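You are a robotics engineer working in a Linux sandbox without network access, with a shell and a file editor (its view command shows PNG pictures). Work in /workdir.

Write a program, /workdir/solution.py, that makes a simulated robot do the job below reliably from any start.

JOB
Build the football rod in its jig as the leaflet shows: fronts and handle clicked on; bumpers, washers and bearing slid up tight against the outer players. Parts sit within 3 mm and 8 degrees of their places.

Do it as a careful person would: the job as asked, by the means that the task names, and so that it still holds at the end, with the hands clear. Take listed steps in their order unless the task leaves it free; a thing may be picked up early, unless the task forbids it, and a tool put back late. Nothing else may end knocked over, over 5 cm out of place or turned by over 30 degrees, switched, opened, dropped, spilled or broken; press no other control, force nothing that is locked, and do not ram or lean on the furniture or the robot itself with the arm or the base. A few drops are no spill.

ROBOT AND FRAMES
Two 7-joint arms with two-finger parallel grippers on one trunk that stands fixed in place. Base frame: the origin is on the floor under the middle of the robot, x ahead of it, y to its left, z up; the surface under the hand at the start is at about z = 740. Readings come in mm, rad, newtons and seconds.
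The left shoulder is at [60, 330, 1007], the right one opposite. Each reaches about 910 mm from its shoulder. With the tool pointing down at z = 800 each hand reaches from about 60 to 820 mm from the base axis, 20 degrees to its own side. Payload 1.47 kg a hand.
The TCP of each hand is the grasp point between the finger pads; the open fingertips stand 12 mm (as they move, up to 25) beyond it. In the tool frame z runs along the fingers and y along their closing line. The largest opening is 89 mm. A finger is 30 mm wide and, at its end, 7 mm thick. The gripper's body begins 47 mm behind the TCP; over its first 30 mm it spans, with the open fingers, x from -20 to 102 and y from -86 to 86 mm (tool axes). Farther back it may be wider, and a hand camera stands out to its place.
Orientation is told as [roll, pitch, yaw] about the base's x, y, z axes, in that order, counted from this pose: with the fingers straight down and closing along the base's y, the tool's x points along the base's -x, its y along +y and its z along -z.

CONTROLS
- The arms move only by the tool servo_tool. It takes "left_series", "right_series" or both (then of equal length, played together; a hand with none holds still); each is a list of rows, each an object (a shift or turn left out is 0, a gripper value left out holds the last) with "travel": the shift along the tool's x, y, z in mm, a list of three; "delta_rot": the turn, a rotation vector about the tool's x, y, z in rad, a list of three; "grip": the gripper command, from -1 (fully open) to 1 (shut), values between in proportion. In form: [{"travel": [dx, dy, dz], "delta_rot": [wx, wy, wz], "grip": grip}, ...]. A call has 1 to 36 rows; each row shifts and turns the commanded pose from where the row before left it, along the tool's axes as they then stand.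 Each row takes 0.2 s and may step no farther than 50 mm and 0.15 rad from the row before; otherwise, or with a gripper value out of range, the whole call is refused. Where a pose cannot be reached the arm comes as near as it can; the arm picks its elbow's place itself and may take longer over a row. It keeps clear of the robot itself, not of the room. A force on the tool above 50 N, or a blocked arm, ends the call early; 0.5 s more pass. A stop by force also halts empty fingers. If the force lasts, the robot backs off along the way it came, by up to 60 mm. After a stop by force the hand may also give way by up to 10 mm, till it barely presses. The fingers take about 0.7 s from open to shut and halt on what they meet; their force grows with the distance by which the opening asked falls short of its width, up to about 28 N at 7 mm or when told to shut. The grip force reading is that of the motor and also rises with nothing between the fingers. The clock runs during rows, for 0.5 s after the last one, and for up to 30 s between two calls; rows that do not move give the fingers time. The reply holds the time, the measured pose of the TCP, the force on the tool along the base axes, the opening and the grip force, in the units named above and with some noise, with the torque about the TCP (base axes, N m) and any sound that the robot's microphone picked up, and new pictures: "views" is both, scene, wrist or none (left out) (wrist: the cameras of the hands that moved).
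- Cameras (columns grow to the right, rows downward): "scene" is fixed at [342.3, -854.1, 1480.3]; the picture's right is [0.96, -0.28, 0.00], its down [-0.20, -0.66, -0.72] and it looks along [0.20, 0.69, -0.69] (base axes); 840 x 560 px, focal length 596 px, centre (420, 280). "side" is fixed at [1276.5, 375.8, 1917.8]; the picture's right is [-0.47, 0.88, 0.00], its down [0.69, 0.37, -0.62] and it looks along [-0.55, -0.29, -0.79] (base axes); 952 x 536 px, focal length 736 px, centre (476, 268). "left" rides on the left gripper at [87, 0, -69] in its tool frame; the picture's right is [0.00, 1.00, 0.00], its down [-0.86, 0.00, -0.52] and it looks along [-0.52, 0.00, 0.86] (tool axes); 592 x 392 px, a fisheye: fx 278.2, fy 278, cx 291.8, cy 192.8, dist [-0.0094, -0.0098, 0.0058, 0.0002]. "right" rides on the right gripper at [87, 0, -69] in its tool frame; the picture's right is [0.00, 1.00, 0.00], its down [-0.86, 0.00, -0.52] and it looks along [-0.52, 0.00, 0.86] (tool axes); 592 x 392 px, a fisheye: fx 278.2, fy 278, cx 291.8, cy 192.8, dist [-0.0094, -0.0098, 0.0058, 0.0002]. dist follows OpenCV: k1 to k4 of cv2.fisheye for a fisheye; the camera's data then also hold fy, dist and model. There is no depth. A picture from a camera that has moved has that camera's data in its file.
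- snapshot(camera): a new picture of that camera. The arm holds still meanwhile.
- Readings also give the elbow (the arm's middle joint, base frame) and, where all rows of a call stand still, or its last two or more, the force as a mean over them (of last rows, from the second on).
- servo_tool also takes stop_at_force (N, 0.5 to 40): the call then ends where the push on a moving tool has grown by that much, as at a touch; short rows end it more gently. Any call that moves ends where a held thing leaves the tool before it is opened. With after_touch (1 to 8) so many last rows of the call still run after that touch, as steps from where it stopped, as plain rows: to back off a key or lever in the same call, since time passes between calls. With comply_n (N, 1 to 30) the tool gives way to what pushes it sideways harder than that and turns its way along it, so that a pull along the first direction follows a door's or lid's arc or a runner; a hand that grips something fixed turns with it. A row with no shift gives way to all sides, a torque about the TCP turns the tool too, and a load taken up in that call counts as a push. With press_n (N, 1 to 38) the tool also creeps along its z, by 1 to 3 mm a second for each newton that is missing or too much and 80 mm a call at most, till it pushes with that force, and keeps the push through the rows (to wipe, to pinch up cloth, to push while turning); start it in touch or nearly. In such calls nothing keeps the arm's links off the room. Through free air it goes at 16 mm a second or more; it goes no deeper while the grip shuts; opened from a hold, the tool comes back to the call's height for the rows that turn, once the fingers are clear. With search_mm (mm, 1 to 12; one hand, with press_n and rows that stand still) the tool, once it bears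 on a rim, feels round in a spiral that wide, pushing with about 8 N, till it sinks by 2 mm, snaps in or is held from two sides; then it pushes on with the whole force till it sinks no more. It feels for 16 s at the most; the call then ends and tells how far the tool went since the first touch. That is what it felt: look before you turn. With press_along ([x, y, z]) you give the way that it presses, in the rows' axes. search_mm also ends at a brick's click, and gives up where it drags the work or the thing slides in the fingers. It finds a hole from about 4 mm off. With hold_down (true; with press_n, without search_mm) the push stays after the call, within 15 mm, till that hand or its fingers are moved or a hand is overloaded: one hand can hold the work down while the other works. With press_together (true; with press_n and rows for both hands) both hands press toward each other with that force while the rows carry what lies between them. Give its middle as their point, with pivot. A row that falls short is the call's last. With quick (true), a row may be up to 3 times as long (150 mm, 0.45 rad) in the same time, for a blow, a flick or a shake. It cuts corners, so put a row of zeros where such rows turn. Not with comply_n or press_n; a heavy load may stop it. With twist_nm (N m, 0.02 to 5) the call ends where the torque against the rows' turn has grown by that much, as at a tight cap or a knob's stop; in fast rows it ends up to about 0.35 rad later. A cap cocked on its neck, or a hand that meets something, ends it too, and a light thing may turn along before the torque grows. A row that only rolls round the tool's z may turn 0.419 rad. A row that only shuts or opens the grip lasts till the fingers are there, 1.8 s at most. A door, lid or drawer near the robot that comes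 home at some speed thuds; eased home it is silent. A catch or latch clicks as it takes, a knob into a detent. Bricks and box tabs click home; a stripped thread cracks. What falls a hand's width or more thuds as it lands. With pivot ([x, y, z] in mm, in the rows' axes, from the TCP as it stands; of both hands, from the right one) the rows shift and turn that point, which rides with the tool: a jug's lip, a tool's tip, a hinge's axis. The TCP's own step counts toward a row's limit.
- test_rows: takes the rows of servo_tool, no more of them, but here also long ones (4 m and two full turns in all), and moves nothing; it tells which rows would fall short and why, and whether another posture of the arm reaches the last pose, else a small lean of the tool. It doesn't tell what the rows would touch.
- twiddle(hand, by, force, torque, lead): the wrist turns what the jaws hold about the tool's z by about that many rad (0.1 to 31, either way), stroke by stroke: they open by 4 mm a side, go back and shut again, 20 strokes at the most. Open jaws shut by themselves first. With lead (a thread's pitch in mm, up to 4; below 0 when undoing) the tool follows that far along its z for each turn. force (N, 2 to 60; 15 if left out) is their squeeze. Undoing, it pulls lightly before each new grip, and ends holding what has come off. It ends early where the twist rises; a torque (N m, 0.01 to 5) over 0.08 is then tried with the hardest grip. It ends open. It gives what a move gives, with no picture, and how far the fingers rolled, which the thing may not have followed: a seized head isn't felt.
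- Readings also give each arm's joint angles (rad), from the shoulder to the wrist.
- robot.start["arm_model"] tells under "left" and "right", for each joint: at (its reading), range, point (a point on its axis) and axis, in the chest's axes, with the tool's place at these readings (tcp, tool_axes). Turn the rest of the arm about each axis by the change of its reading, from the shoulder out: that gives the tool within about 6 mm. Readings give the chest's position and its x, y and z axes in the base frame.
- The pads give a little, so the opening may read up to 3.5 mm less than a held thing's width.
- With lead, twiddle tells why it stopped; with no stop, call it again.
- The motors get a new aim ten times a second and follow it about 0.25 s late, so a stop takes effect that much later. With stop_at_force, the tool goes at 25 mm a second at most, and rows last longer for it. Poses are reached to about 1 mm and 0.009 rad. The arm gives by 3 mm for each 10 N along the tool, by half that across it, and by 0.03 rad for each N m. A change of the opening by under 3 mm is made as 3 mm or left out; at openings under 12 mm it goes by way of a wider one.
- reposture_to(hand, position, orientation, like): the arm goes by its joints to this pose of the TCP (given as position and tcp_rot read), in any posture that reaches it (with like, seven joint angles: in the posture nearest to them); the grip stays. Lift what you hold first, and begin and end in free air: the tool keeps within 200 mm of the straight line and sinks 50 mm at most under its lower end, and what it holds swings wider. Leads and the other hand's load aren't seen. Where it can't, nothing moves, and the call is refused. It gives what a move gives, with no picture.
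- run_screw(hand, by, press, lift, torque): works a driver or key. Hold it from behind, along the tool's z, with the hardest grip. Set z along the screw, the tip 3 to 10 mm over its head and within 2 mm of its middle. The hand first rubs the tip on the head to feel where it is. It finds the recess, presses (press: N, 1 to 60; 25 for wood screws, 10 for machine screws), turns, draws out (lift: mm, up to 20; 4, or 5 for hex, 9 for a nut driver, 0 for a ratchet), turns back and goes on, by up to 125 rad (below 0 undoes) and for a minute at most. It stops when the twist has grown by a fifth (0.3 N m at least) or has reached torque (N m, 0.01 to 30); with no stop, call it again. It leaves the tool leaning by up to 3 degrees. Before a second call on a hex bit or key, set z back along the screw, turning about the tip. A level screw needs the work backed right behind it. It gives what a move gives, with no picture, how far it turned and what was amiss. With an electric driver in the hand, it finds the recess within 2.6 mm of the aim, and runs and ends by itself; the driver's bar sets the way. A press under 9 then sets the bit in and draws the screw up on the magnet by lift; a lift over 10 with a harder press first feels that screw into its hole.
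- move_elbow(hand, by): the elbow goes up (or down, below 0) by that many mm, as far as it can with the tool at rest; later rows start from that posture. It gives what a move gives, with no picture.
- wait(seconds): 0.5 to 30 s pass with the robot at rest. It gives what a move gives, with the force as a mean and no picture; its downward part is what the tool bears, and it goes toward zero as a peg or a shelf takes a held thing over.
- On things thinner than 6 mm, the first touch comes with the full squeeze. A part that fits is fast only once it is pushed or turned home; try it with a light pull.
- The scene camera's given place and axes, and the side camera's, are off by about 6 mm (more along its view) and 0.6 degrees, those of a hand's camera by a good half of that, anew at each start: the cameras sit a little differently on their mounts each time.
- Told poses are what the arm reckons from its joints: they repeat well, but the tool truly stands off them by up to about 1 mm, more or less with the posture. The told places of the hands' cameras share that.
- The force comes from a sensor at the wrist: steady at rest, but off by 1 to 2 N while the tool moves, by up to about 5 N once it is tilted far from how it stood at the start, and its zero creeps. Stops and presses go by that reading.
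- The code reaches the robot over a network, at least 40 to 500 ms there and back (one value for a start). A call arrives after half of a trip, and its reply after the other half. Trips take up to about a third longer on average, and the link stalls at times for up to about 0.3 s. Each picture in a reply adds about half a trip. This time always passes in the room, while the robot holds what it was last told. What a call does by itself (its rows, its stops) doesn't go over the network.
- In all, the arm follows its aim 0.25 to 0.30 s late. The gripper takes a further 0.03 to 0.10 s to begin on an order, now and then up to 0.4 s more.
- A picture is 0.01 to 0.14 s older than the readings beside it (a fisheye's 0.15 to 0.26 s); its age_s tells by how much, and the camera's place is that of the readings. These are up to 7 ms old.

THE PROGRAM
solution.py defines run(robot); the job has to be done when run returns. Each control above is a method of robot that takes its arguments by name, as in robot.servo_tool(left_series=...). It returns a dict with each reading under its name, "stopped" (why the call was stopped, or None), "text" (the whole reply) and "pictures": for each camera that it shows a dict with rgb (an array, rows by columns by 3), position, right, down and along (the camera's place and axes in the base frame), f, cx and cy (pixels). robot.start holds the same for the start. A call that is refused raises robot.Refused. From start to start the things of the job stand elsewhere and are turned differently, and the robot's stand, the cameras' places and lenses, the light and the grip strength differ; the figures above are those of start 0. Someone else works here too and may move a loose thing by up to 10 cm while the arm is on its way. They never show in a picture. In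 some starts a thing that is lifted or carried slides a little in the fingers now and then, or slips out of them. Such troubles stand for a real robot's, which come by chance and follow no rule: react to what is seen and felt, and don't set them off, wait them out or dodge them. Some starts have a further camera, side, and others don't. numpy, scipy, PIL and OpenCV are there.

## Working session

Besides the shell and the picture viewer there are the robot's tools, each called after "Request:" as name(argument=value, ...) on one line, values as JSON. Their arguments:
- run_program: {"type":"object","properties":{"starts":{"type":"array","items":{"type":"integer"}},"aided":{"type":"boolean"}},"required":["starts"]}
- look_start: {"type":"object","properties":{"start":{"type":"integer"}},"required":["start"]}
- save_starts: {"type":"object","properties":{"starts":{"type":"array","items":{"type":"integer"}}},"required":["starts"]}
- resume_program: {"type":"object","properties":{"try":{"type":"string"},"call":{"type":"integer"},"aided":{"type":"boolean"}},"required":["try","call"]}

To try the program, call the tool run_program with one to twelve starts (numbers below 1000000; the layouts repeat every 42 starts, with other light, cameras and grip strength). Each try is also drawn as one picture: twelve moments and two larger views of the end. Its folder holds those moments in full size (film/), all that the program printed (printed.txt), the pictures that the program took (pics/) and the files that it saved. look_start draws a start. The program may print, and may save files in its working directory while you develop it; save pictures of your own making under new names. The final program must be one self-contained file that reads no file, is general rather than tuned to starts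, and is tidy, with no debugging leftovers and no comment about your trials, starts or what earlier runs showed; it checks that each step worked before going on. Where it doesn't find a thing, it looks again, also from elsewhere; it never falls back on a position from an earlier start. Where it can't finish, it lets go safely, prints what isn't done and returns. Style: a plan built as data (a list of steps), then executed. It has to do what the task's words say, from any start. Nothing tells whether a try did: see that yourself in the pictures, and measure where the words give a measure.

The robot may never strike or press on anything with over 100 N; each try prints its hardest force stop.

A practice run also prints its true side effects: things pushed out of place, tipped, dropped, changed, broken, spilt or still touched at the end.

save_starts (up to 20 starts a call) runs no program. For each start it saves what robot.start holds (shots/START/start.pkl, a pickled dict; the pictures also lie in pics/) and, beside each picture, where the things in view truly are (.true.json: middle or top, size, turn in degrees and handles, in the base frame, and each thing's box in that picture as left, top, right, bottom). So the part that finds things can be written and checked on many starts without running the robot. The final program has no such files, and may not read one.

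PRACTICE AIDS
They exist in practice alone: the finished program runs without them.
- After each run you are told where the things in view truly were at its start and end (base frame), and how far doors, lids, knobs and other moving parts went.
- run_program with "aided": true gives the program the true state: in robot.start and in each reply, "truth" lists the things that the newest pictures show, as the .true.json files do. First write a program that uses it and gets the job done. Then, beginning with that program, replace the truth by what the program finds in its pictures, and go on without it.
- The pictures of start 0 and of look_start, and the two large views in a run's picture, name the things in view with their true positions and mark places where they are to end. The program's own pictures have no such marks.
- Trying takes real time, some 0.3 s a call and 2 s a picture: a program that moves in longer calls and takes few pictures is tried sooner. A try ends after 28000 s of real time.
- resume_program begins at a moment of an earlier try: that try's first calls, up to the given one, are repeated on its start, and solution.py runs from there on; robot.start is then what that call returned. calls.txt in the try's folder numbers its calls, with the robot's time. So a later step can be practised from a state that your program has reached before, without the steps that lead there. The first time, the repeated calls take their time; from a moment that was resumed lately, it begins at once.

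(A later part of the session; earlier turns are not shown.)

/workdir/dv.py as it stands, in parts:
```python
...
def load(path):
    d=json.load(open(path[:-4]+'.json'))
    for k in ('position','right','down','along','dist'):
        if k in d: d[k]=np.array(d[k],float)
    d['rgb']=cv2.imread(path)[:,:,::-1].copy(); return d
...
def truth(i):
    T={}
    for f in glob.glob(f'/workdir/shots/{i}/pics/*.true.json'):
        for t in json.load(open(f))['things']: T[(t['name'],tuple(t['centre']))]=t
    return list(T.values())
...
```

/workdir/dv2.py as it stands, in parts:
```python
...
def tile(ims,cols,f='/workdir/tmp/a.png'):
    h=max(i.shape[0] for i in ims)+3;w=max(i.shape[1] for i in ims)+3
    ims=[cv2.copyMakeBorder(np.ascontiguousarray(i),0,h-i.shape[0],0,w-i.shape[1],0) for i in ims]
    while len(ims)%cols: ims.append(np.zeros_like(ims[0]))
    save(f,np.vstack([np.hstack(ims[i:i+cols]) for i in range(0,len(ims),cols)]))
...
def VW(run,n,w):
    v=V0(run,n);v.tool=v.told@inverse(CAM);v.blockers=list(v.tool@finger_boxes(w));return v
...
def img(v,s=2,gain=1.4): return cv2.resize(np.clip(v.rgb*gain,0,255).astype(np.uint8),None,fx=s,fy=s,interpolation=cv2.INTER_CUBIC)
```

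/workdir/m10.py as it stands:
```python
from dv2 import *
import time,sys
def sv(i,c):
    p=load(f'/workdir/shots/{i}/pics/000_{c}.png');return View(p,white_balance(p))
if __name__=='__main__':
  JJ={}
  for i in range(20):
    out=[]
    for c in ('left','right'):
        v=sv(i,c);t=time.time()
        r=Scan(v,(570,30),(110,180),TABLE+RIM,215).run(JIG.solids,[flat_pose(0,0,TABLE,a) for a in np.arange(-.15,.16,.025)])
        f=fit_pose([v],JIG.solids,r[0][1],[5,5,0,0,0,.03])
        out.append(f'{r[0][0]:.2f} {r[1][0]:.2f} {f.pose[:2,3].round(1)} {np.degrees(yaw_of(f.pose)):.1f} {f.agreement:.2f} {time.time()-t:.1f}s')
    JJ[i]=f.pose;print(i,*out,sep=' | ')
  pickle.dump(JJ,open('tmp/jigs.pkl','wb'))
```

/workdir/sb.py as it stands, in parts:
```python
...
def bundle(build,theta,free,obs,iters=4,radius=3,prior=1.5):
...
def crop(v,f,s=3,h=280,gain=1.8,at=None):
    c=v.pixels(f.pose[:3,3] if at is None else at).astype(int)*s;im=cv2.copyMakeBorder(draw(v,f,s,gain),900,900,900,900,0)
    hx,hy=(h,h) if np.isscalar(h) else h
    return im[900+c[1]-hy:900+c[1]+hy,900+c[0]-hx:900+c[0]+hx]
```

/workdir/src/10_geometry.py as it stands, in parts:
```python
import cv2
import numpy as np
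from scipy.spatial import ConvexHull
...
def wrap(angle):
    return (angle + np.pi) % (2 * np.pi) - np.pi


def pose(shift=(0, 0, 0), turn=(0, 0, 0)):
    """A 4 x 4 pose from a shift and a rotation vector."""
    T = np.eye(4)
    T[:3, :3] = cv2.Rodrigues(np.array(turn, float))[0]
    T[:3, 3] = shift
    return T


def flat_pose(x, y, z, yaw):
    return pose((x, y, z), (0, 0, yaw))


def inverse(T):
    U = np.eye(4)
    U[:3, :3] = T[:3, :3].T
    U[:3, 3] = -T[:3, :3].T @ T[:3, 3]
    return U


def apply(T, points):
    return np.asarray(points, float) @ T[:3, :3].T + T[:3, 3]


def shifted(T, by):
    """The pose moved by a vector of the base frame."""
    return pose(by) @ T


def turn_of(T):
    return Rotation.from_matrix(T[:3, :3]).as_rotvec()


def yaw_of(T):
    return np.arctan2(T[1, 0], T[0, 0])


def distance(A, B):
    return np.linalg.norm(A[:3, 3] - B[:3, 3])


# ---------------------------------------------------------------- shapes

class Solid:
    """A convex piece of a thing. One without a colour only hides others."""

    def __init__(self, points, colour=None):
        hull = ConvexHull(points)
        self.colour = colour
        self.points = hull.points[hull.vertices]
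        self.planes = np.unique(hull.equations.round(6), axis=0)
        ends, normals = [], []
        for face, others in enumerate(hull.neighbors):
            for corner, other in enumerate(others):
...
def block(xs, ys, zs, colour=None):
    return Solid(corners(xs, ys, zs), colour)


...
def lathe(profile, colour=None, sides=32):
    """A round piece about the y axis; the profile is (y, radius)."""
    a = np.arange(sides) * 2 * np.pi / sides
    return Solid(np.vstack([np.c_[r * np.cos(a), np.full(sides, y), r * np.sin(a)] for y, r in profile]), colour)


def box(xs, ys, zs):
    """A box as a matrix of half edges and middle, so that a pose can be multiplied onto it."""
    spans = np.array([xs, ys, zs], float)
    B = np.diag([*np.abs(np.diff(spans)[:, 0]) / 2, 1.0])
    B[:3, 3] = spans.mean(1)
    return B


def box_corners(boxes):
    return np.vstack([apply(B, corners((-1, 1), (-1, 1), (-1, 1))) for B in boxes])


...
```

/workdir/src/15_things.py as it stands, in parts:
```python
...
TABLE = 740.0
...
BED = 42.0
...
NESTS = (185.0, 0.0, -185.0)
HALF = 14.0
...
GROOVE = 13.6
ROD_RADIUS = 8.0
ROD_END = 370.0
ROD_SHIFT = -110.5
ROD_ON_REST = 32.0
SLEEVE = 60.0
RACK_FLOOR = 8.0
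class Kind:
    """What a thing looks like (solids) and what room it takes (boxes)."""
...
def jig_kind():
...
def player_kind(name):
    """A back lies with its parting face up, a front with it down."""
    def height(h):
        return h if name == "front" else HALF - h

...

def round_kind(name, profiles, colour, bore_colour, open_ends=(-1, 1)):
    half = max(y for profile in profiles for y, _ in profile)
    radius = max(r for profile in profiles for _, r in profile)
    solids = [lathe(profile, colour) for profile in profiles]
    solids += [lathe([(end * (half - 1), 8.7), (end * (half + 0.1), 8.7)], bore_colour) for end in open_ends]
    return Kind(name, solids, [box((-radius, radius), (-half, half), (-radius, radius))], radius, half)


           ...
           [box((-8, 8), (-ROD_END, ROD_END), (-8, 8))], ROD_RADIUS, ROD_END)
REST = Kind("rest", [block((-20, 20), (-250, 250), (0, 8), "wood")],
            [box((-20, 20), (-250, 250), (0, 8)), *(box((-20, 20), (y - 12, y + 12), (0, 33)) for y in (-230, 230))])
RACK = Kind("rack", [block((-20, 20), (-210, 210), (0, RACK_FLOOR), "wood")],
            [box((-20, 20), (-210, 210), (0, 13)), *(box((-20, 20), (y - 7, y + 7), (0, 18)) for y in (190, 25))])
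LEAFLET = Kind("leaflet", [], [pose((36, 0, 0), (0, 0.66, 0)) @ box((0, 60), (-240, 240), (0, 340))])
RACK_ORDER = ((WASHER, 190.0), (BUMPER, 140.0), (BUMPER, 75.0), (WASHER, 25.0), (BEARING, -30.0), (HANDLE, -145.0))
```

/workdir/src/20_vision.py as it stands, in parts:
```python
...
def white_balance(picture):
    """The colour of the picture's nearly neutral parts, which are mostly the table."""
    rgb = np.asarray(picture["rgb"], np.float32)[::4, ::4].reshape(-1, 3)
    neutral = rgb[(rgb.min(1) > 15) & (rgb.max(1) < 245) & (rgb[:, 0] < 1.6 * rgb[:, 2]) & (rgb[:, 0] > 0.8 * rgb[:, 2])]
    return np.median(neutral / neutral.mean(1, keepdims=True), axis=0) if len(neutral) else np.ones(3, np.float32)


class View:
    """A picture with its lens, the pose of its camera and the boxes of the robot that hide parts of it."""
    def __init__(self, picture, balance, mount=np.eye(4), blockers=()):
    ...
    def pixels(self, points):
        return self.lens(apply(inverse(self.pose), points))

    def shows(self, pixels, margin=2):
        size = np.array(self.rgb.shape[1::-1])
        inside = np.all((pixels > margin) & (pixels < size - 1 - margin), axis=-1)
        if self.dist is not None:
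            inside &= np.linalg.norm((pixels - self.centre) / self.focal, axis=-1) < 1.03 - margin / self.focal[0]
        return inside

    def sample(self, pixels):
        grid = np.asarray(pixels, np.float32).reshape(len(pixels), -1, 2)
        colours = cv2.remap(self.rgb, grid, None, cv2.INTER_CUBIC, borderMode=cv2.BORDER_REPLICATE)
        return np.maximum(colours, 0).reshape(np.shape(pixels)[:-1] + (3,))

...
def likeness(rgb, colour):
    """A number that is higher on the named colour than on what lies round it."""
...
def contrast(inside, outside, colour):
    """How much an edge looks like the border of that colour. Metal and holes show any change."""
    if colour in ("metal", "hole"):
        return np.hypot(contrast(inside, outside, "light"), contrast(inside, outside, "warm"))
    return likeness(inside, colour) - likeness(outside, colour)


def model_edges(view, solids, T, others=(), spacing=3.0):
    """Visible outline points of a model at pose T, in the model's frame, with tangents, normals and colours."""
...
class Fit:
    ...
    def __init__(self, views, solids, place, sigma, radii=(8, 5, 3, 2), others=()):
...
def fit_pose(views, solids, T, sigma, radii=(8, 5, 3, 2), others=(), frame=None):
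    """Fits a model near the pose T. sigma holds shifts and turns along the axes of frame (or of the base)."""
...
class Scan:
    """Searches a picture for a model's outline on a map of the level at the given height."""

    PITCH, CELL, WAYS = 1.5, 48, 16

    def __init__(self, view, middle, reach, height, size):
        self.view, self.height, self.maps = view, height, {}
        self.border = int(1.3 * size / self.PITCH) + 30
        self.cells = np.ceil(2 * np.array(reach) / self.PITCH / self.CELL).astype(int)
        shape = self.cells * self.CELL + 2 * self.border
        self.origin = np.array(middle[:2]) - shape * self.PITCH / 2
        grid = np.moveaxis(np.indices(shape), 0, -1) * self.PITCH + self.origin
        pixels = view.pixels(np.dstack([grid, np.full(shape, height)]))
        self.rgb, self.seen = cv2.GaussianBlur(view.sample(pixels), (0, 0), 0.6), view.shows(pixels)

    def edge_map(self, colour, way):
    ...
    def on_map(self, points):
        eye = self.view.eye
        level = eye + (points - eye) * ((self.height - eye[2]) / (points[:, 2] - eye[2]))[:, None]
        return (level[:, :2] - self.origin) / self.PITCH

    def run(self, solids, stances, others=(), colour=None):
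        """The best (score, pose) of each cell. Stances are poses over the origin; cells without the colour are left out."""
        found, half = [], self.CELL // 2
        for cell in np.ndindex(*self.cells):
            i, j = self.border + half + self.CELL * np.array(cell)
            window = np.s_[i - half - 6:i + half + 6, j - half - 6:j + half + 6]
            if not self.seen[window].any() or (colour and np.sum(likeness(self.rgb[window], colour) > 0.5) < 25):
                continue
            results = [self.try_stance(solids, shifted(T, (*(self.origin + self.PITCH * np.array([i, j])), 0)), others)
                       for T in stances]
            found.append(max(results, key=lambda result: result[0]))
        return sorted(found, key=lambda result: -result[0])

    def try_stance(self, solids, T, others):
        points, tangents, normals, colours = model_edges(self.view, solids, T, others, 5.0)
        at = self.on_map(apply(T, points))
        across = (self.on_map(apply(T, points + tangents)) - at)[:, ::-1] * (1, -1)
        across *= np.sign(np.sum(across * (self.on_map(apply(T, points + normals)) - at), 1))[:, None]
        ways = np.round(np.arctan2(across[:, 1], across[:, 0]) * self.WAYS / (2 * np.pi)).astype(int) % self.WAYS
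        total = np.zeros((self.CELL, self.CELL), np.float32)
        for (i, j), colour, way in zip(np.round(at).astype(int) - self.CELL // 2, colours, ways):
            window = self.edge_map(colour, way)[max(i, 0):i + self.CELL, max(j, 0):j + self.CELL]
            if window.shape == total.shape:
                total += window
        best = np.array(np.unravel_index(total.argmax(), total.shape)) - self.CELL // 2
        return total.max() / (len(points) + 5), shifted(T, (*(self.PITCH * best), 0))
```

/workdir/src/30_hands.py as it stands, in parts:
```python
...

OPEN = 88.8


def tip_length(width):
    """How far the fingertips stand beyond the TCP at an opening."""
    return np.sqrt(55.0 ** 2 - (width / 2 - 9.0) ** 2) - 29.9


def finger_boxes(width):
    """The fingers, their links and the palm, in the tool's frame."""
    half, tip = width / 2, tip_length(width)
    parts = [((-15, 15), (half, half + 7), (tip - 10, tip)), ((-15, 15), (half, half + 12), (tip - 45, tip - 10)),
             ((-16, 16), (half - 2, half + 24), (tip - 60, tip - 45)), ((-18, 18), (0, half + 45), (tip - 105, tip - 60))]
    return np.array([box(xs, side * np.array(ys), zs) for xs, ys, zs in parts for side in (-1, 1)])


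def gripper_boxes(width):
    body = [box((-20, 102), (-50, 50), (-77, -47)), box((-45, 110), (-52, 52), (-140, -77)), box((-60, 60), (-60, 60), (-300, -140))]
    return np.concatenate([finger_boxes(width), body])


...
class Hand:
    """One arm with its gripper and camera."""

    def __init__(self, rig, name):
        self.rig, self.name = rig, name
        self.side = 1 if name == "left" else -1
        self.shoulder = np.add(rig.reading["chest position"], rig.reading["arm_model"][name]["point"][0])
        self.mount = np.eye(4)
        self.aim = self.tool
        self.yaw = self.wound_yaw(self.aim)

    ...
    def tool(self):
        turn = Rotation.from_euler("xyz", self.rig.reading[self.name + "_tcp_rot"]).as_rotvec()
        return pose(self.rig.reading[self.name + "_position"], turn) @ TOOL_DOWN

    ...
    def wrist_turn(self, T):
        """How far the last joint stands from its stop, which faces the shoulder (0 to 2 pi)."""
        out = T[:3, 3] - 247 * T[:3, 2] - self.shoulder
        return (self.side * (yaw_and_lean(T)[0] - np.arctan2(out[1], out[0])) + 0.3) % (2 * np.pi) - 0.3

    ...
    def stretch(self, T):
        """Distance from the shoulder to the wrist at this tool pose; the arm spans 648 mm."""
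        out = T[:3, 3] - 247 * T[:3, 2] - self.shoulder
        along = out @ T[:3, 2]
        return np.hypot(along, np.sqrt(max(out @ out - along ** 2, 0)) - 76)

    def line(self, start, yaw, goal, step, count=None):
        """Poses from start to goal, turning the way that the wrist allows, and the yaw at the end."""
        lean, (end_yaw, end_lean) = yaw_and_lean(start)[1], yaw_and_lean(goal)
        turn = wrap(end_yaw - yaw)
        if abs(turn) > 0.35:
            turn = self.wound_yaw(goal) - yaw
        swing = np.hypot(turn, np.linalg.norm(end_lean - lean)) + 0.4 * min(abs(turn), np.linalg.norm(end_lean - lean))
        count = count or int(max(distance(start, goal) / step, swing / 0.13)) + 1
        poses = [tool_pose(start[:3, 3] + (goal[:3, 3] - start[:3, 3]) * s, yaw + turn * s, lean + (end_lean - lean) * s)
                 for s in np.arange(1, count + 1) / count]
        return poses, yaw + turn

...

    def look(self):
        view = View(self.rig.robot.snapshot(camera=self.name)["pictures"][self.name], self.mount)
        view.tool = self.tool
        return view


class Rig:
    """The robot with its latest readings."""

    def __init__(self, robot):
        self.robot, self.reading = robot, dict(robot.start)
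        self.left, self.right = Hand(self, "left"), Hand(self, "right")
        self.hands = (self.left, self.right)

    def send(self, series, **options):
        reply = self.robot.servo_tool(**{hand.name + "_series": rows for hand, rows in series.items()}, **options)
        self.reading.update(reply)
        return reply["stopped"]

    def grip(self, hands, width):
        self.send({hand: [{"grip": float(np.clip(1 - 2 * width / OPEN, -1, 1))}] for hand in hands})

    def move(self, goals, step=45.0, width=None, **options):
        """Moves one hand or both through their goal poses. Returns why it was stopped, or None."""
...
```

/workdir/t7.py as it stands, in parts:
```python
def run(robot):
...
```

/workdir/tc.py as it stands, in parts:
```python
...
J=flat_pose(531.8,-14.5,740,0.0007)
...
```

View /workdir/tmp/a.png

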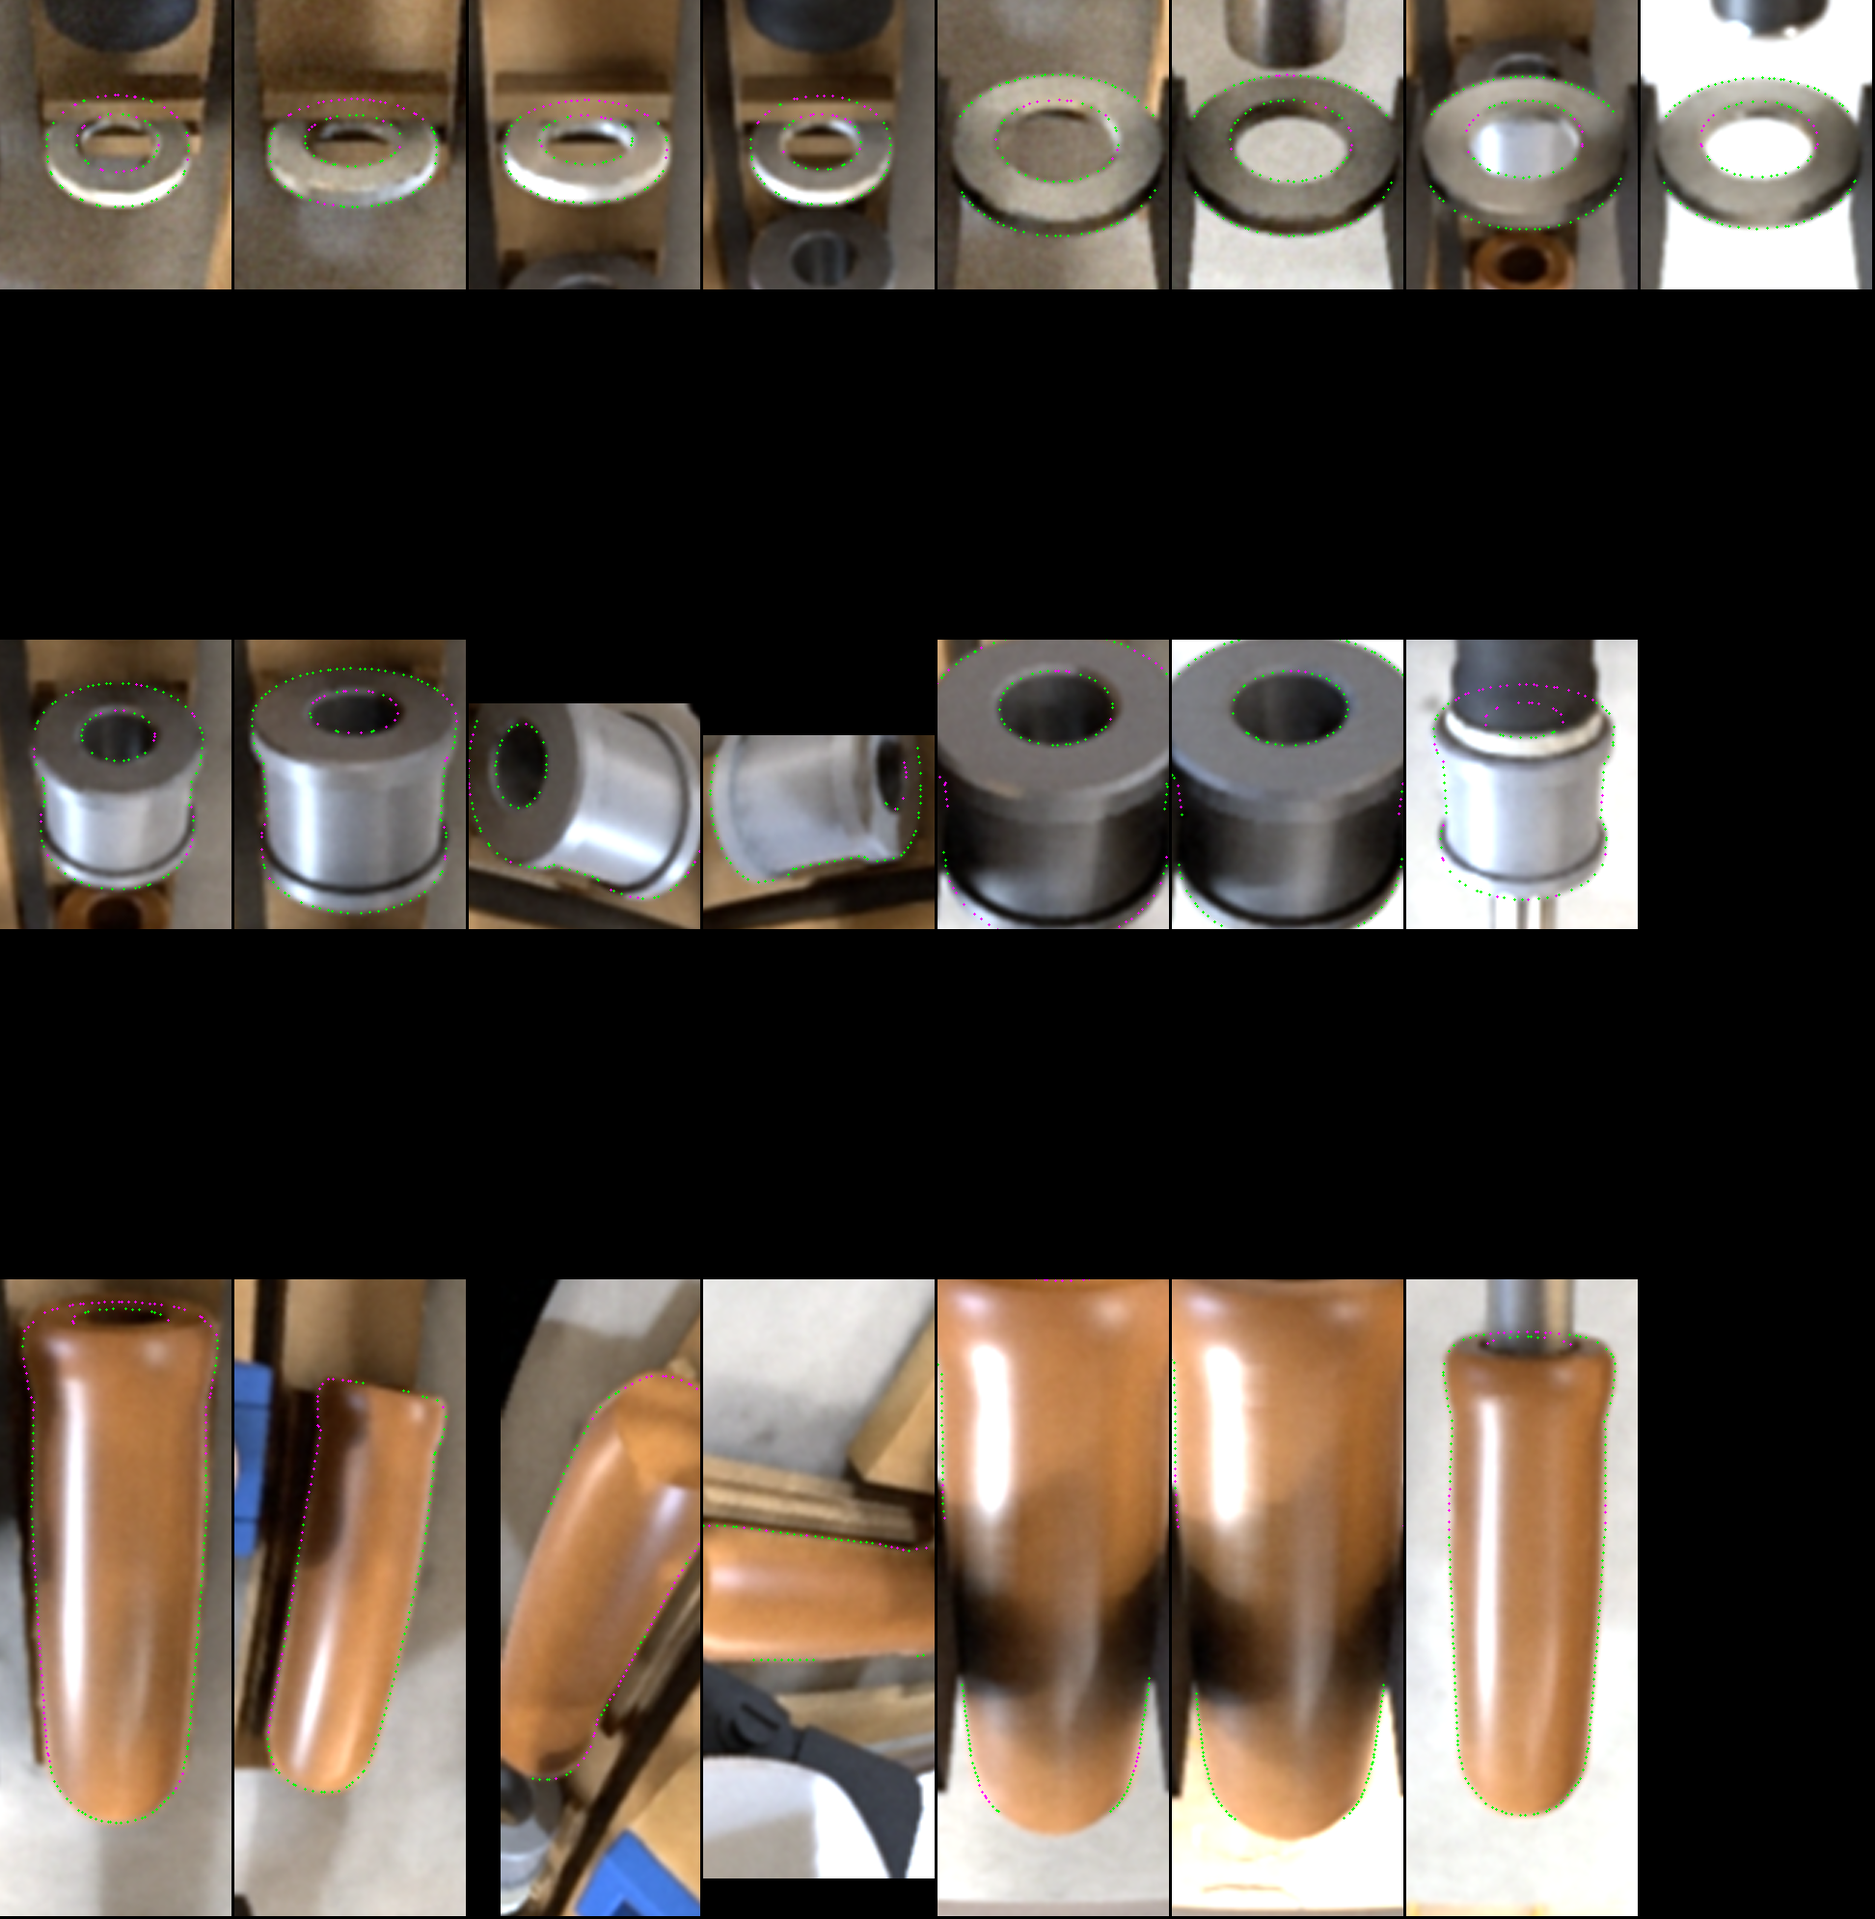

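```bash
cd /workdir && python - <<'E'
s=open('src/15_things.py').read()
a=s.index('def round_kind');b=s.index('REST = Kind')
s=s[:a]+'''def round_kind(name, profiles, colour, bore, bore_colour, open_ends=(-1, 1)):
    half = max(y for profile in profiles for y, _ in profile)
    radius = round(max(r for profile in profiles for _, r in profile))
    solids = [lathe(profile, colour) for profile in profiles]
    solids += [lathe([(end * half, bore), (end * (half + 0.1), bore)], bore_colour) for end in open_ends]
    return Kind(name, solids, round_boxes(radius, -half, half), radius, half)


def round_boxes(radius, start, end):
    wide, narrow = (-radius, radius), (-0.42 * radius, 0.42 * radius)
    return [pose(turn=(0, angle, 0)) @ box(wide, (start, end), narrow) for angle in np.arange(4) * np.pi / 4]


def spool(half, flange, radius, waist, chamfer):
    return [[(end * (half - flange), radius), (end * (half - chamfer), radius), (end * half, radius - chamfer)]
            for end in (-1, 1)] + [[(1 - half, waist), (half - 1, waist)]]


JIG = jig_kind()
BACK, FRONT = player_kind("back"), player_kind("front")
BUMPER = round_kind("bumper", spool(12.5, 8, 14.9, 13.7, 1.4), "black", 8.7, None)
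WASHER = round_kind("washer", [[(-2, 15.75), (2, 15.75)]], "metal", 9.1, "hole")
BEARING = round_kind("bearing", spool(16.5, 4.6, 18.7, 17.1, 0.5), "metal", 8.1, "hole")
HANDLE = round_kind("handle", [[(55, 14), (53, 16), (50, 16.2), (43, 15.3)],
                               [(46, 14.4), (20, 15.9), (-10, 15.9), (-38, 15.7), (-46, 15.1), (-52, 12.3), (-55, 4)]],
                    "brown", 7.9, "black", (1,))
ROD = Kind("rod", [lathe([(SLEEVE - ROD_END, ROD_RADIUS), (ROD_END - 2, ROD_RADIUS), (ROD_END, 6.5)], "metal", 24),
                   lathe([(2 - ROD_END, ROD_RADIUS), (SLEEVE - ROD_END, ROD_RADIUS)], "black", 24),
                   lathe([(-ROD_END, 6.5), (2 - ROD_END, ROD_RADIUS)], "metal", 24)],
           round_boxes(ROD_RADIUS, -ROD_END, ROD_END), ROD_RADIUS, ROD_END)
'''+s[b:]
open('src/15_things.py','w').write(s)
E
cat > m19.py <<'E'
from sb import *
def build(name,t):
    return [lathe([(t['s']-370,t['r']),(t['e']-t['c'],t['r']),(t['e'],t['q'])],'metal',32),lathe([(t['c']-t['e'],t['b']),(t['s']-370,t['b'])],'black',32),lathe([(-t['e'],t['q']),(t['c']-t['e'],t['r'])],'metal',32)]
R=pose((545.4,-125,796));J=flat_pose(531.8,-14.5,740,0.0007)
oth=list(J@JIG.boxes)+[b for y in NESTS for b in J@pose((0,y,56))@FRONT.boxes]
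obs=[dict(view=VW(r,n,w),name='rod',T=R,sig=[1.5,2,.7,.002,0,.003],others=oth) for r,n,w in (('011',268,27),('011',162,46),('011',306,27),('011',379,31),('011',415,38),('012',460,32))]
obs+=[dict(view=VW('008',n,w),name='rod',T=pose((740,-70,772),(0,0,.0175)),sig=[1.5,2,.4,.001,0,.005]) for n,w in ((87,50),(121,36),(122,36))]
th=bundle(build,dict(s=60,r=8,e=370,c=2,q=6.5,b=8),['s','r','c','q','b'],obs,3)
for o in obs: print(o['fit'].pose[:3,3].round(2),o['fit'].x.round(3),o['fit'].count)
ims=[crop(o['view'],o['fit'],3,(110,130),1.6,apply(o['fit'].pose,(0,y,0))) for o,y in zip(obs,(360,360,-360,-360,-360,-360,-330))]
tile(ims,7)
a=cv2.imread('tmp/a.png')[:,:,::-1]
tile([np.hstack([img(VW('008',n,36),.66,1.6) for n in ns]) for ns in ((121,125,134,140),(122,126,135,141))]+[a],1)
for n in (121,122,125,126,134,135,140,141): print(n,VW('008',n,36).tool[:3,3].round(1))
E
python m19.py
```

```text
0 [0.88, 0.66, 0.9, 0.91, 0.9, 0.67, 0.99, 0.66, 0.66]
1 [0.86, 0.56, 0.91, 0.93, 0.92, 0.71, 0.96, 0.8, 0.63]
2 [0.86, 0.47, 0.99, 0.96, 0.98, 0.68, 0.95, 0.82, 0.46]
{'s': (59.11, 0.42), 'r': (7.74, 0.04), 'c': (2.53, 0.32), 'q': (6.25, 0.39), 'b': (7.97, 0.04)}
[ 546.17 -126.38  796.01] [ 7.66e-01 -1.38e+00  1.00e-02  0.00e+00  0.00e+00 -1.00e-03] 59
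[ 545.87 -125.38  795.97] [ 0.473 -0.378 -0.026 -0.     0.    -0.002] 152
[ 546.13 -124.81  795.93] [ 0.726  0.191 -0.074  0.     0.     0.001] 174
[ 546.04 -123.39  795.93] [ 0.643  1.614 -0.074  0.     0.     0.002] 170
[ 545.24 -122.68  796.02] [-1.570e-01  2.322e+00  2.200e-02  0.000e+00 -0.000e+00 -1.000e-03] 169
[ 544.4  -125.35  796.  ] [-1.003 -0.353  0.003 -0.     0.    -0.002] 84
[740.1  -68.58 771.99] [ 0.121  1.421 -0.009  0.    -0.    -0.005] 136
[739.28 -70.01 771.87] [-0.722  0.006 -0.126 -0.    -0.    -0.005] 392
[740.01 -70.   772.  ] [ 0.01   0.     0.004  0.    -0.    -0.008] 323
121 [721.7 100.3 825.8]
122 [ 724.8 -204.5  823.9]
125 [734.  100.2 786.8]
126 [ 737.  -204.1  785.5]
134 [540.9  43.9 825.5]
135 [ 539.5 -260.5  824.4]
140 [525.7  43.6 856.9]
141 [ 525.  -261.2  854. ]
```

View /workdir/tmp/a.png

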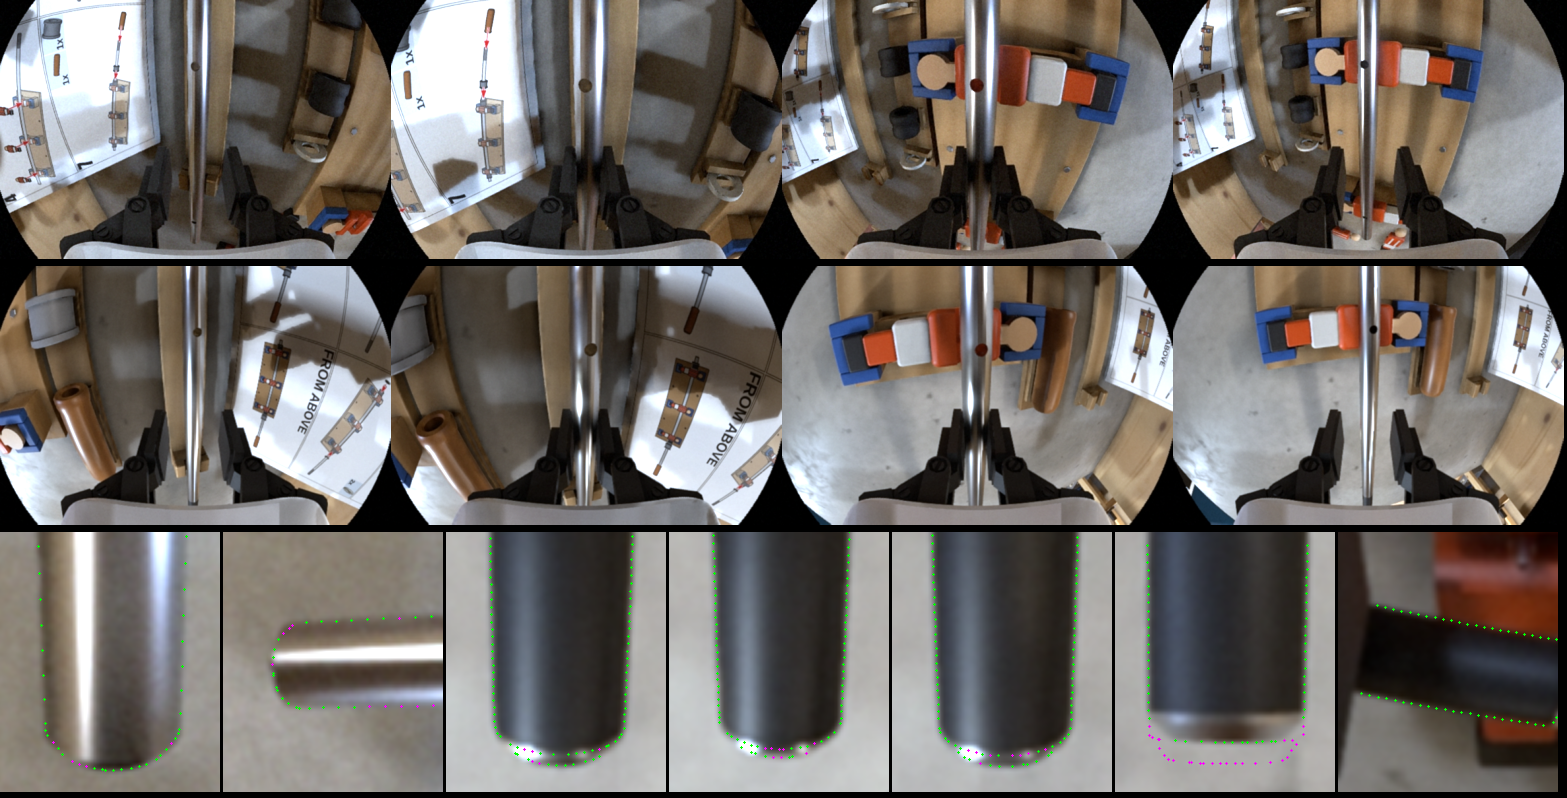

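```bash
cd /workdir && python - <<'E'
s=open('src/15_things.py').read()
s=s.replace('''ROD = Kind("rod", [lathe([(SLEEVE - ROD_END, ROD_RADIUS), (ROD_END - 2, ROD_RADIUS), (ROD_END, 6.5)], "metal", 24),
                   lathe([(2 - ROD_END, ROD_RADIUS), (SLEEVE - ROD_END, ROD_RADIUS)], "black", 24),
                   lathe([(-ROD_END, 6.5), (2 - ROD_END, ROD_RADIUS)], "metal", 24)],''','''ROD = Kind("rod", [lathe([(SLEEVE - ROD_END, 7.8), (ROD_END - 2.5, 7.8), (ROD_END, 6.2)], "metal"),
                   lathe([(2.5 - ROD_END, 8), (SLEEVE - ROD_END, 8)], "black"),
                   lathe([(-ROD_END, 6.2), (2.5 - ROD_END, 7.8)], "metal")],''')
s+='''

def composite(parts):
    """The solids of several (kind, pose) as those of one thing."""
    return [Solid(apply(T, solid.points), solid.colour) for kind, T in parts for solid in kind.solids]
'''
open('src/15_things.py','w').write(s)
E
cat > m20.py <<'E'
from m10 import *
JJ=pickle.load(open('tmp/jigs.pkl','rb'))
FULL=composite([(RACK,np.eye(4))]+[(k,pose((0,y,RACK_FLOOR+k.radius))) for k,y in RACK_ORDER])
RR=composite([(REST,np.eye(4)),(ROD,pose((0,0,ROD_ON_REST)))])
def tt(i,n): return [t for t in truth(i) if n in t['name']]
for i in range(20):
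    v=sv(i,'left');J=fit_pose([v],JIG.solids,JJ[i],[8,8,0,0,0,.03],(12,8,5,3,2)).pose;t=time.time()
    r=Scan(v,apply(J,(125,-40,0)),(35,100),TABLE+24,215).run(FULL,[flat_pose(0,0,TABLE,a) for a in np.arange(-.15,.151,.015)],list(J@JIG.boxes))
    f=fit_pose([v],FULL,r[0][1],[4,4,0,0,0,.02],(4,3,2),list(J@JIG.boxes));T=tt(i,'rack')[0]
    s=f"{i} rack {r[0][0]:.2f} {r[1][0]:.2f} {(f.pose[:2,3]-T['centre'][:2]).round()} {np.degrees(yaw_of(f.pose))-T['yaw']-90:.1f} {f.agreement:.2f} {time.time()-t:.1f}s rel {(np.array(T['centre'][:2])-J[:2,3]).round()}";t=time.time()
    r=Scan(v,apply(J,(205,-30,0)),(35,100),TABLE+28,370).run(RR,[flat_pose(0,0,TABLE,a) for a in np.arange(-.08,.081,.008)])
    f=fit_pose([v],RR,r[0][1],[4,8,0,0,0,.01],(4,3,2));T=tt(i,'football')[0]
    print(s,f"| rod {r[0][0]:.2f} {r[1][0]:.2f} {(f.pose[:2,3]-T['centre'][:2]).round()} {np.degrees(wrap(yaw_of(f.pose)-np.radians(T['yaw']+180))):.1f} {f.agreement:.2f} {time.time()-t:.1f}s rel {(np.array(T['centre'][:2])-J[:2,3]).round()}")
E
python m20.py
```

```text
0 rack 0.68 0.64 [-0.  3.] 0.1 0.84 1.7s rel [108. -80.] | rod 0.69 0.65 [-0.  4.] -0.3 0.48 0.9s rel [209. -58.]
1 rack 0.58 0.39 [3. 0.] 0.5 0.55 1.5s rel [115. -28.] | rod 0.68 0.67 [ 7. -2.] 0.1 0.68 0.9s rel [206. -81.]
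2 rack 0.61 0.38 [-2. -3.] 0.2 0.55 1.5s rel [119.  26.] | rod 0.68 0.66 [ -1. -18.] -0.2 0.68 0.8s rel [200. -21.]
3 rack 0.55 0.42 [-5.  6.] 0.6 0.48 1.5s rel [123. -92.] | rod 0.56 0.55 [ -7. -58.] 0.0 0.42 0.8s rel [201. -46.]
4 rack 0.53 0.37 [-3.  2.] -0.2 0.52 1.5s rel [127. -51.] | rod 0.56 0.52 [ 4. -0.] 0.2 0.44 0.8s rel [207. -35.]
5 rack 0.68 0.65 [-2.  0.] 0.1 0.73 1.5s rel [137.  -9.] | rod 0.69 0.64 [-2. -2.] -0.9 0.54 0.9s rel [216. -44.]
6 rack 0.49 0.32 [4. 5.] -0.1 0.72 1.5s rel [ 96. -73.] | rod 0.43 0.42 [8. 7.] 0.0 0.48 0.9s rel [202.  -3.]
7 rack 0.54 0.35 [-1.  5.] 0.8 0.55 1.5s rel [124. -47.] | rod 0.45 0.41 [4. 2.] 0.4 0.51 0.8s rel [210. -30.]
8 rack 0.74 0.52 [-1.  1.] 0.2 0.75 1.7s rel [126. -53.] | rod 0.75 0.75 [4. 1.] -0.6 0.52 0.9s rel [209. -34.]
9 rack 0.59 0.42 [-5.  1.] -0.0 0.65 1.6s rel [141. -59.] | rod 0.64 0.62 [-4.  3.] 0.4 0.49 0.9s rel [214. -73.]
10 rack 0.61 0.42 [-1. -3.] -0.2 0.67 1.6s rel [117. -17.] | rod 0.69 0.66 [ 3. -2.] -1.1 0.58 1.1s rel [198. -19.]
11 rack 0.65 0.42 [-7. -6.] -0.6 0.73 1.7s rel [133. -57.] | rod 0.66 0.65 [-7. -5.] -0.7 0.49 1.0s rel [198. -47.]
12 rack 0.51 0.32 [-3.  3.] 0.2 0.57 1.6s rel [110. -26.] | rod 0.60 0.55 [1. 5.] -0.1 0.39 0.9s rel [198. -92.]
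13 rack 0.53 0.37 [-7. -1.] -0.7 0.52 1.5s rel [125. -55.] | rod 0.55 0.54 [-4. -4.] 0.1 0.47 0.9s rel [213.  16.]
14 rack 0.62 0.52 [-3.  2.] 0.0 0.65 1.5s rel [114. -84.] | rod 0.64 0.64 [ -3. -28.] 0.0 0.47 1.0s rel [191. -56.]
15 rack 0.60 0.43 [ 1. -3.] 0.0 0.54 1.7s rel [124. -33.] | rod 0.64 0.62 [ 4. -4.] -0.4 0.44 0.8s rel [207. -40.]
16 rack 0.57 0.36 [1. 1.] 0.1 0.65 1.5s rel [118. -34.] | rod 0.55 0.55 [ 4. -1.] 0.2 0.64 1.0s rel [203. -34.]Traceback (most recent call last):
  File "/workdir/m20.py", line 9, in <module>
    f=fit_pose([v],FULL,r[0][1],[4,4,0,0,0,.02],(4,3,2),list(J@JIG.boxes));T=tt(i,'rack')[0]
                                                                             ~~~~~~~~~~~~^^^
IndexError: list index out of range
```

```bash
cd /workdir && python - <<'E'
s=open('src/10_geometry.py').read()
s=s.replace("import cv2\n",'''"""Builds the three-man football rod in its jig."""
import time
from collections import namedtuple
from functools import lru_cache
from itertools import product

import cv2
''',1)
s=s.replace('''def distance(A, B):
    return np.linalg.norm(A[:3, 3] - B[:3, 3])
''','''def distance(A, B):
    return np.linalg.norm(A[:3, 3] - B[:3, 3])


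def angle_between(A, B):
    return np.linalg.norm(turn_of(inverse(A) @ B))


def backed(T, by):
    """The tool pose drawn back along its fingers."""
    return T @ pose((0, 0, -by))


def heading(angle):
    return np.array([np.cos(angle), np.sin(angle), 0.0])
''')
open('src/10_geometry.py','w').write(s)

s=open('src/15_things.py').read()
a=s.index('REST = Kind')
s=s[:a]+'''REST = Kind("rest", [block((-20, 20), (-250, 250), (0, 8), "wood")],
            [box((-20, 20), (-250, 250), (0, 8)), *(box((-20, 20), (y - 12, y + 12), (0, 33)) for y in (-230, 230))])
RACK = Kind("rack", [block((-20, 20), (-210, 210), (0, RACK_FLOOR), "wood")],
            [box((-20, 20), (-210, 210), (0, 13)), *(box((-20, 20), (y - 7, y + 7), (0, 17)) for y in (190, 25))])
LEAFLET = Kind("leaflet", [], [pose((36, 0, 0), (0, 0.66, 0)) @ box((0, 60), (-240, 240), (0, 340))])
TABLE_BOX = box((0, 1200), (-900, 900), (TABLE - 100, TABLE))
RACK_SEATS = [(kind, pose((0, y, RACK_FLOOR + kind.radius)))
              for kind, y in ((WASHER, 190), (BUMPER, 140), (BUMPER, 75), (WASHER, 25), (BEARING, -30), (HANDLE, -145))]
ROD_IN_JIG = pose((GROOVE, ROD_SHIFT, BED + HALF))
HOLES = [y - ROD_SHIFT for y in NESTS]


def composite(parts):
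    """The solids of several (kind, pose) as those of one thing."""
    return [Solid(apply(T, solid.points), solid.colour) for kind, T in parts for solid in kind.solids]


FULL_RACK = composite([(RACK, np.eye(4)), *RACK_SEATS])
ROD_WITH_REST = composite([(REST, pose((0, 0, -ROD_ON_REST))), (ROD, np.eye(4))])
SLEEVE_END = [lathe([(2.5 - SLEEVE / 2, 8), (SLEEVE / 2, 8)], "black"), lathe([(SLEEVE / 2, 7.8), (SLEEVE, 7.8)], "metal"),
              lathe([(SLEEVE, 7.8), (ROD_END, 7.8)])]
'''
open('src/15_things.py','w').write(s)

s=open('src/20_vision.py').read()
s=s.replace('''    """Searches a picture for a model's outline on a map of the level at the given height."""''','''    """Searches a picture for a model's outline on a map of the level at the given height.

    What lies behind the masks (boxes) counts as unseen."""''')
s=s.replace("def __init__(self, view, middle, reach, height, size):","def __init__(self, view, middle, reach, height, size, masks=()):")
s=s.replace('''        self.rgb, self.seen = cv2.GaussianBlur(view.sample(pixels), (0, 0), 0.6), view.shows(pixels)
''','''        self.rgb, self.seen = cv2.GaussianBlur(view.sample(pixels), (0, 0), 0.6), view.shows(pixels).astype(np.uint8)
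        for mask in (*masks, *view.blockers):
            points = box_corners([mask])
            if points[:, 2].max() < view.eye[2] - 10:
                cv2.fillConvexPoly(self.seen, cv2.convexHull(self.on_map(points)[:, ::-1].astype(np.int32)), 0)
''')
s=s.replace("def run(self, solids, stances, others=(), colour=None):","def run(self, solids, stances, colour=None):")
s=s.replace('''            if not self.seen[window].any() or (colour and np.sum(likeness(self.rgb[window], colour) > 0.5) < 25):
                continue
            results = [self.try_stance(solids, shifted(T, (*(self.origin + self.PITCH * np.array([i, j])), 0)), others)
                       for T in stances]
            found.append(max(results, key=lambda result: result[0]))
''','''            if np.sum(self.seen[window] * (likeness(self.rgb[window], colour) > 0.5 if colour else 1)) >= 25:
                place = (*(self.origin + self.PITCH * np.array([i, j])), 0)
                found.append(max((self.try_stance(solids, shifted(T, place)) for T in stances), key=lambda result: result[0]))
''')
s=s.replace("def try_stance(self, solids, T, others):\n        points, tangents, normals, colours = model_edges(self.view, solids, T, others, 5.0)","def try_stance(self, solids, T):\n        points, tangents, normals, colours = model_edges(self.view, solids, T, spacing=5.0)")
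s=s.replace("        return total.max() / (len(points) + 5)","        return total.max() / max(len(points) + 5, 20)")
s+='''

def striped(view, T):
    """Whether the player at T shows the stripes of a front."""
    along, across = np.meshgrid(np.arange(-2, 27, 2.0), np.arange(-11, 11.1, 1.0))
    chest = view.sample(view.pixels(apply(T, np.dstack([along, across, np.full_like(along, HALF)]))))
    orange = np.median(likeness(chest, "orange"), axis=1)
    return max(orange[:8].min(), orange[-8:].min()) < 0.55 * orange[9:14].mean()


def find_hole(view, rod, y, reach=10.0):
    """How clearly a hole shows near y on the rod, how far along from y it is, and how far it is rolled from the top.

    The reflections on the rod run along it, so only the rim of a hole changes the picture along the rod."""
    step, radius = 0.25, 2.7
    eye = apply(inverse(rod), view.eye)
    rolls = np.arctan2(eye[0], eye[2]) + np.arange(-1.2, 1.2, step / ROD_RADIUS)
    shifts = np.arange(-reach - 5, reach + 5, step)
    roll, shift = np.meshgrid(rolls, shifts)
    skin = view.sample(view.pixels(apply(rod, np.dstack([ROD_RADIUS * np.sin(roll), y + shift, ROD_RADIUS * np.cos(roll)]))))
    change = np.zeros(roll.shape, np.float32)
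    change[2:-2] = np.tanh(contrast(skin[4:], skin[:-4], "metal") / 0.35)
    across, along = step * (np.indices((33, 33))[::-1] - 16)
    off = np.hypot(ROD_RADIUS * np.sin(across / ROD_RADIUS), along)
    rim = np.exp(-((off - radius) / 0.4) ** 2) * np.abs(along)
    score = cv2.filter2D(change - np.median(change, axis=0), -1, rim / rim.sum(), borderType=cv2.BORDER_CONSTANT)
    i, j = np.unravel_index(score.argmax(), score.shape)
    return score[i, j], shifts[i], rolls[j]
'''
open('src/20_vision.py','w').write(s)

s=open('src/30_hands.py').read()
s=s.replace('''OPEN = 88.8
''','''OPEN = 88.8
SPAN = 636.0
CAMERA = np.array([87.0, 0.0, -69.0])


class Trouble(Exception):
    """A step went otherwise than planned."""
''')
s=s.replace("def gripper_boxes(width):","@lru_cache(64)\ndef gripper_boxes(width):")
s=s.replace('''    """One arm with its gripper and camera."""''','''    """One arm with its gripper and camera. load is the thing it holds, held that thing's pose in the tool's frame."""''')
s=s.replace('''        self.mount = np.eye(4)
''','''        self.mount, self.balance = np.eye(4), white_balance(rig.reading["pictures"][name])
        self.load, self.held = None, None
''')
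s=s.replace('''    def line(self, start''','''    def reaches(self, T, span=SPAN):
        return 130 < self.stretch(T) < span and 0.12 < self.wrist_turn(T) < 2 * np.pi - 0.45

    def boxes(self, width):
        """The gripper at an opening, with its load, in the tool's frame."""
        gripper = gripper_boxes(round(width))
        return np.concatenate([gripper, self.held @ self.load.kind.boxes]) if self.load else gripper

    def line(self, start''')
a=s.index('    def look(self):');b=s.index('class Rig:')
s=s[:a]+'''    def view(self, picture):
        return View(picture, self.balance, self.mount, self.tool @ finger_boxes(self.width))

    def look(self):
        time.sleep(0.25)  # a picture is that much older than its readings
        self.rig.reading.update(self.rig.robot.snapshot(camera=self.name))
        return self.view(self.rig.reading["pictures"][self.name])


'''+s[b:]
s=s.replace('''        self.hands = (self.left, self.right)
''','''        self.hands = (self.left, self.right)
        self.snapped = False
''')
s=s.replace('''        self.reading.update(reply)
        return reply["stopped"]
''','''        self.reading.update(reply)
        self.snapped |= any(line.startswith("heard") and "snap" in line for line in reply["text"].splitlines())
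        for hand in self.hands:
            if hand.load:
                hand.load.pose = hand.tool @ hand.held
        return reply["stopped"]
''')
open('src/30_hands.py','w').write(s)
E
cat > m21.py <<'E'
from dv2 import *
R0=pose((740,-70,772),(0,0,.012));R1=pose((545.4,-125,796));R2=pose((545.4,-125.5,811))
for n,R,y in ((121,R0,110.5),(122,R0,-74.5),(125,R0,110.5),(126,R0,-74.5),(134,R2,110.5),(135,R2,-74.5),(140,R1,110.5),(141,R1,-74.5)):
    v=VW('008',n,36 if n in(121,122,140,141) else 16);f=fit_pose([v],ROD.solids,R,[2,0,1.5,.003,0,.005])
    print(n,(f.pose@pose((0,y,0)))[:3,3].round(1),round(f.agreement,2),np.round(find_hole(v,f.pose,y),2),'none:',np.round(find_hole(v,f.pose,y+20*np.sign(y)),2))
E
python m21.py
```

```text
121 [738.3  40.5 770.4] 0.87 [0.56 0.25 0.13] none: [ 0.07 10.   -0.31]
122 [ 741.1 -144.5  771.7] 0.45 [ 0.74  0.5  -0.11] none: [ 0.03 11.5   0.45]
125 [739.1  40.5 771.8] 0.99 [ 0.59 -0.25  0.07] none: [ 0.06  7.5  -0.27]
126 [ 740.6 -144.5  772.1] 0.75 [0.78 1.   0.02] none: [ 0.1   0.5  -0.88]
134 [544.9 -15.  811.7] 0.9 [ 0.83 -1.75  0.  ] none: [ 0.08 11.25 -1.28]
135 [ 543.5 -200.   811.5] 0.86 [0.87 0.25 0.03] none: [  0.14 -11.5   -0.25]
140 [546.1 -14.5 794.8] 0.76 [ 0.76 -1.75  0.1 ] none: [ 0.15 -8.25 -1.4 ]
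141 [ 547.1 -199.5  795.6] 0.48 [ 0.84 -1.   -0.22] none: [0.28 2.75 0.62]
```

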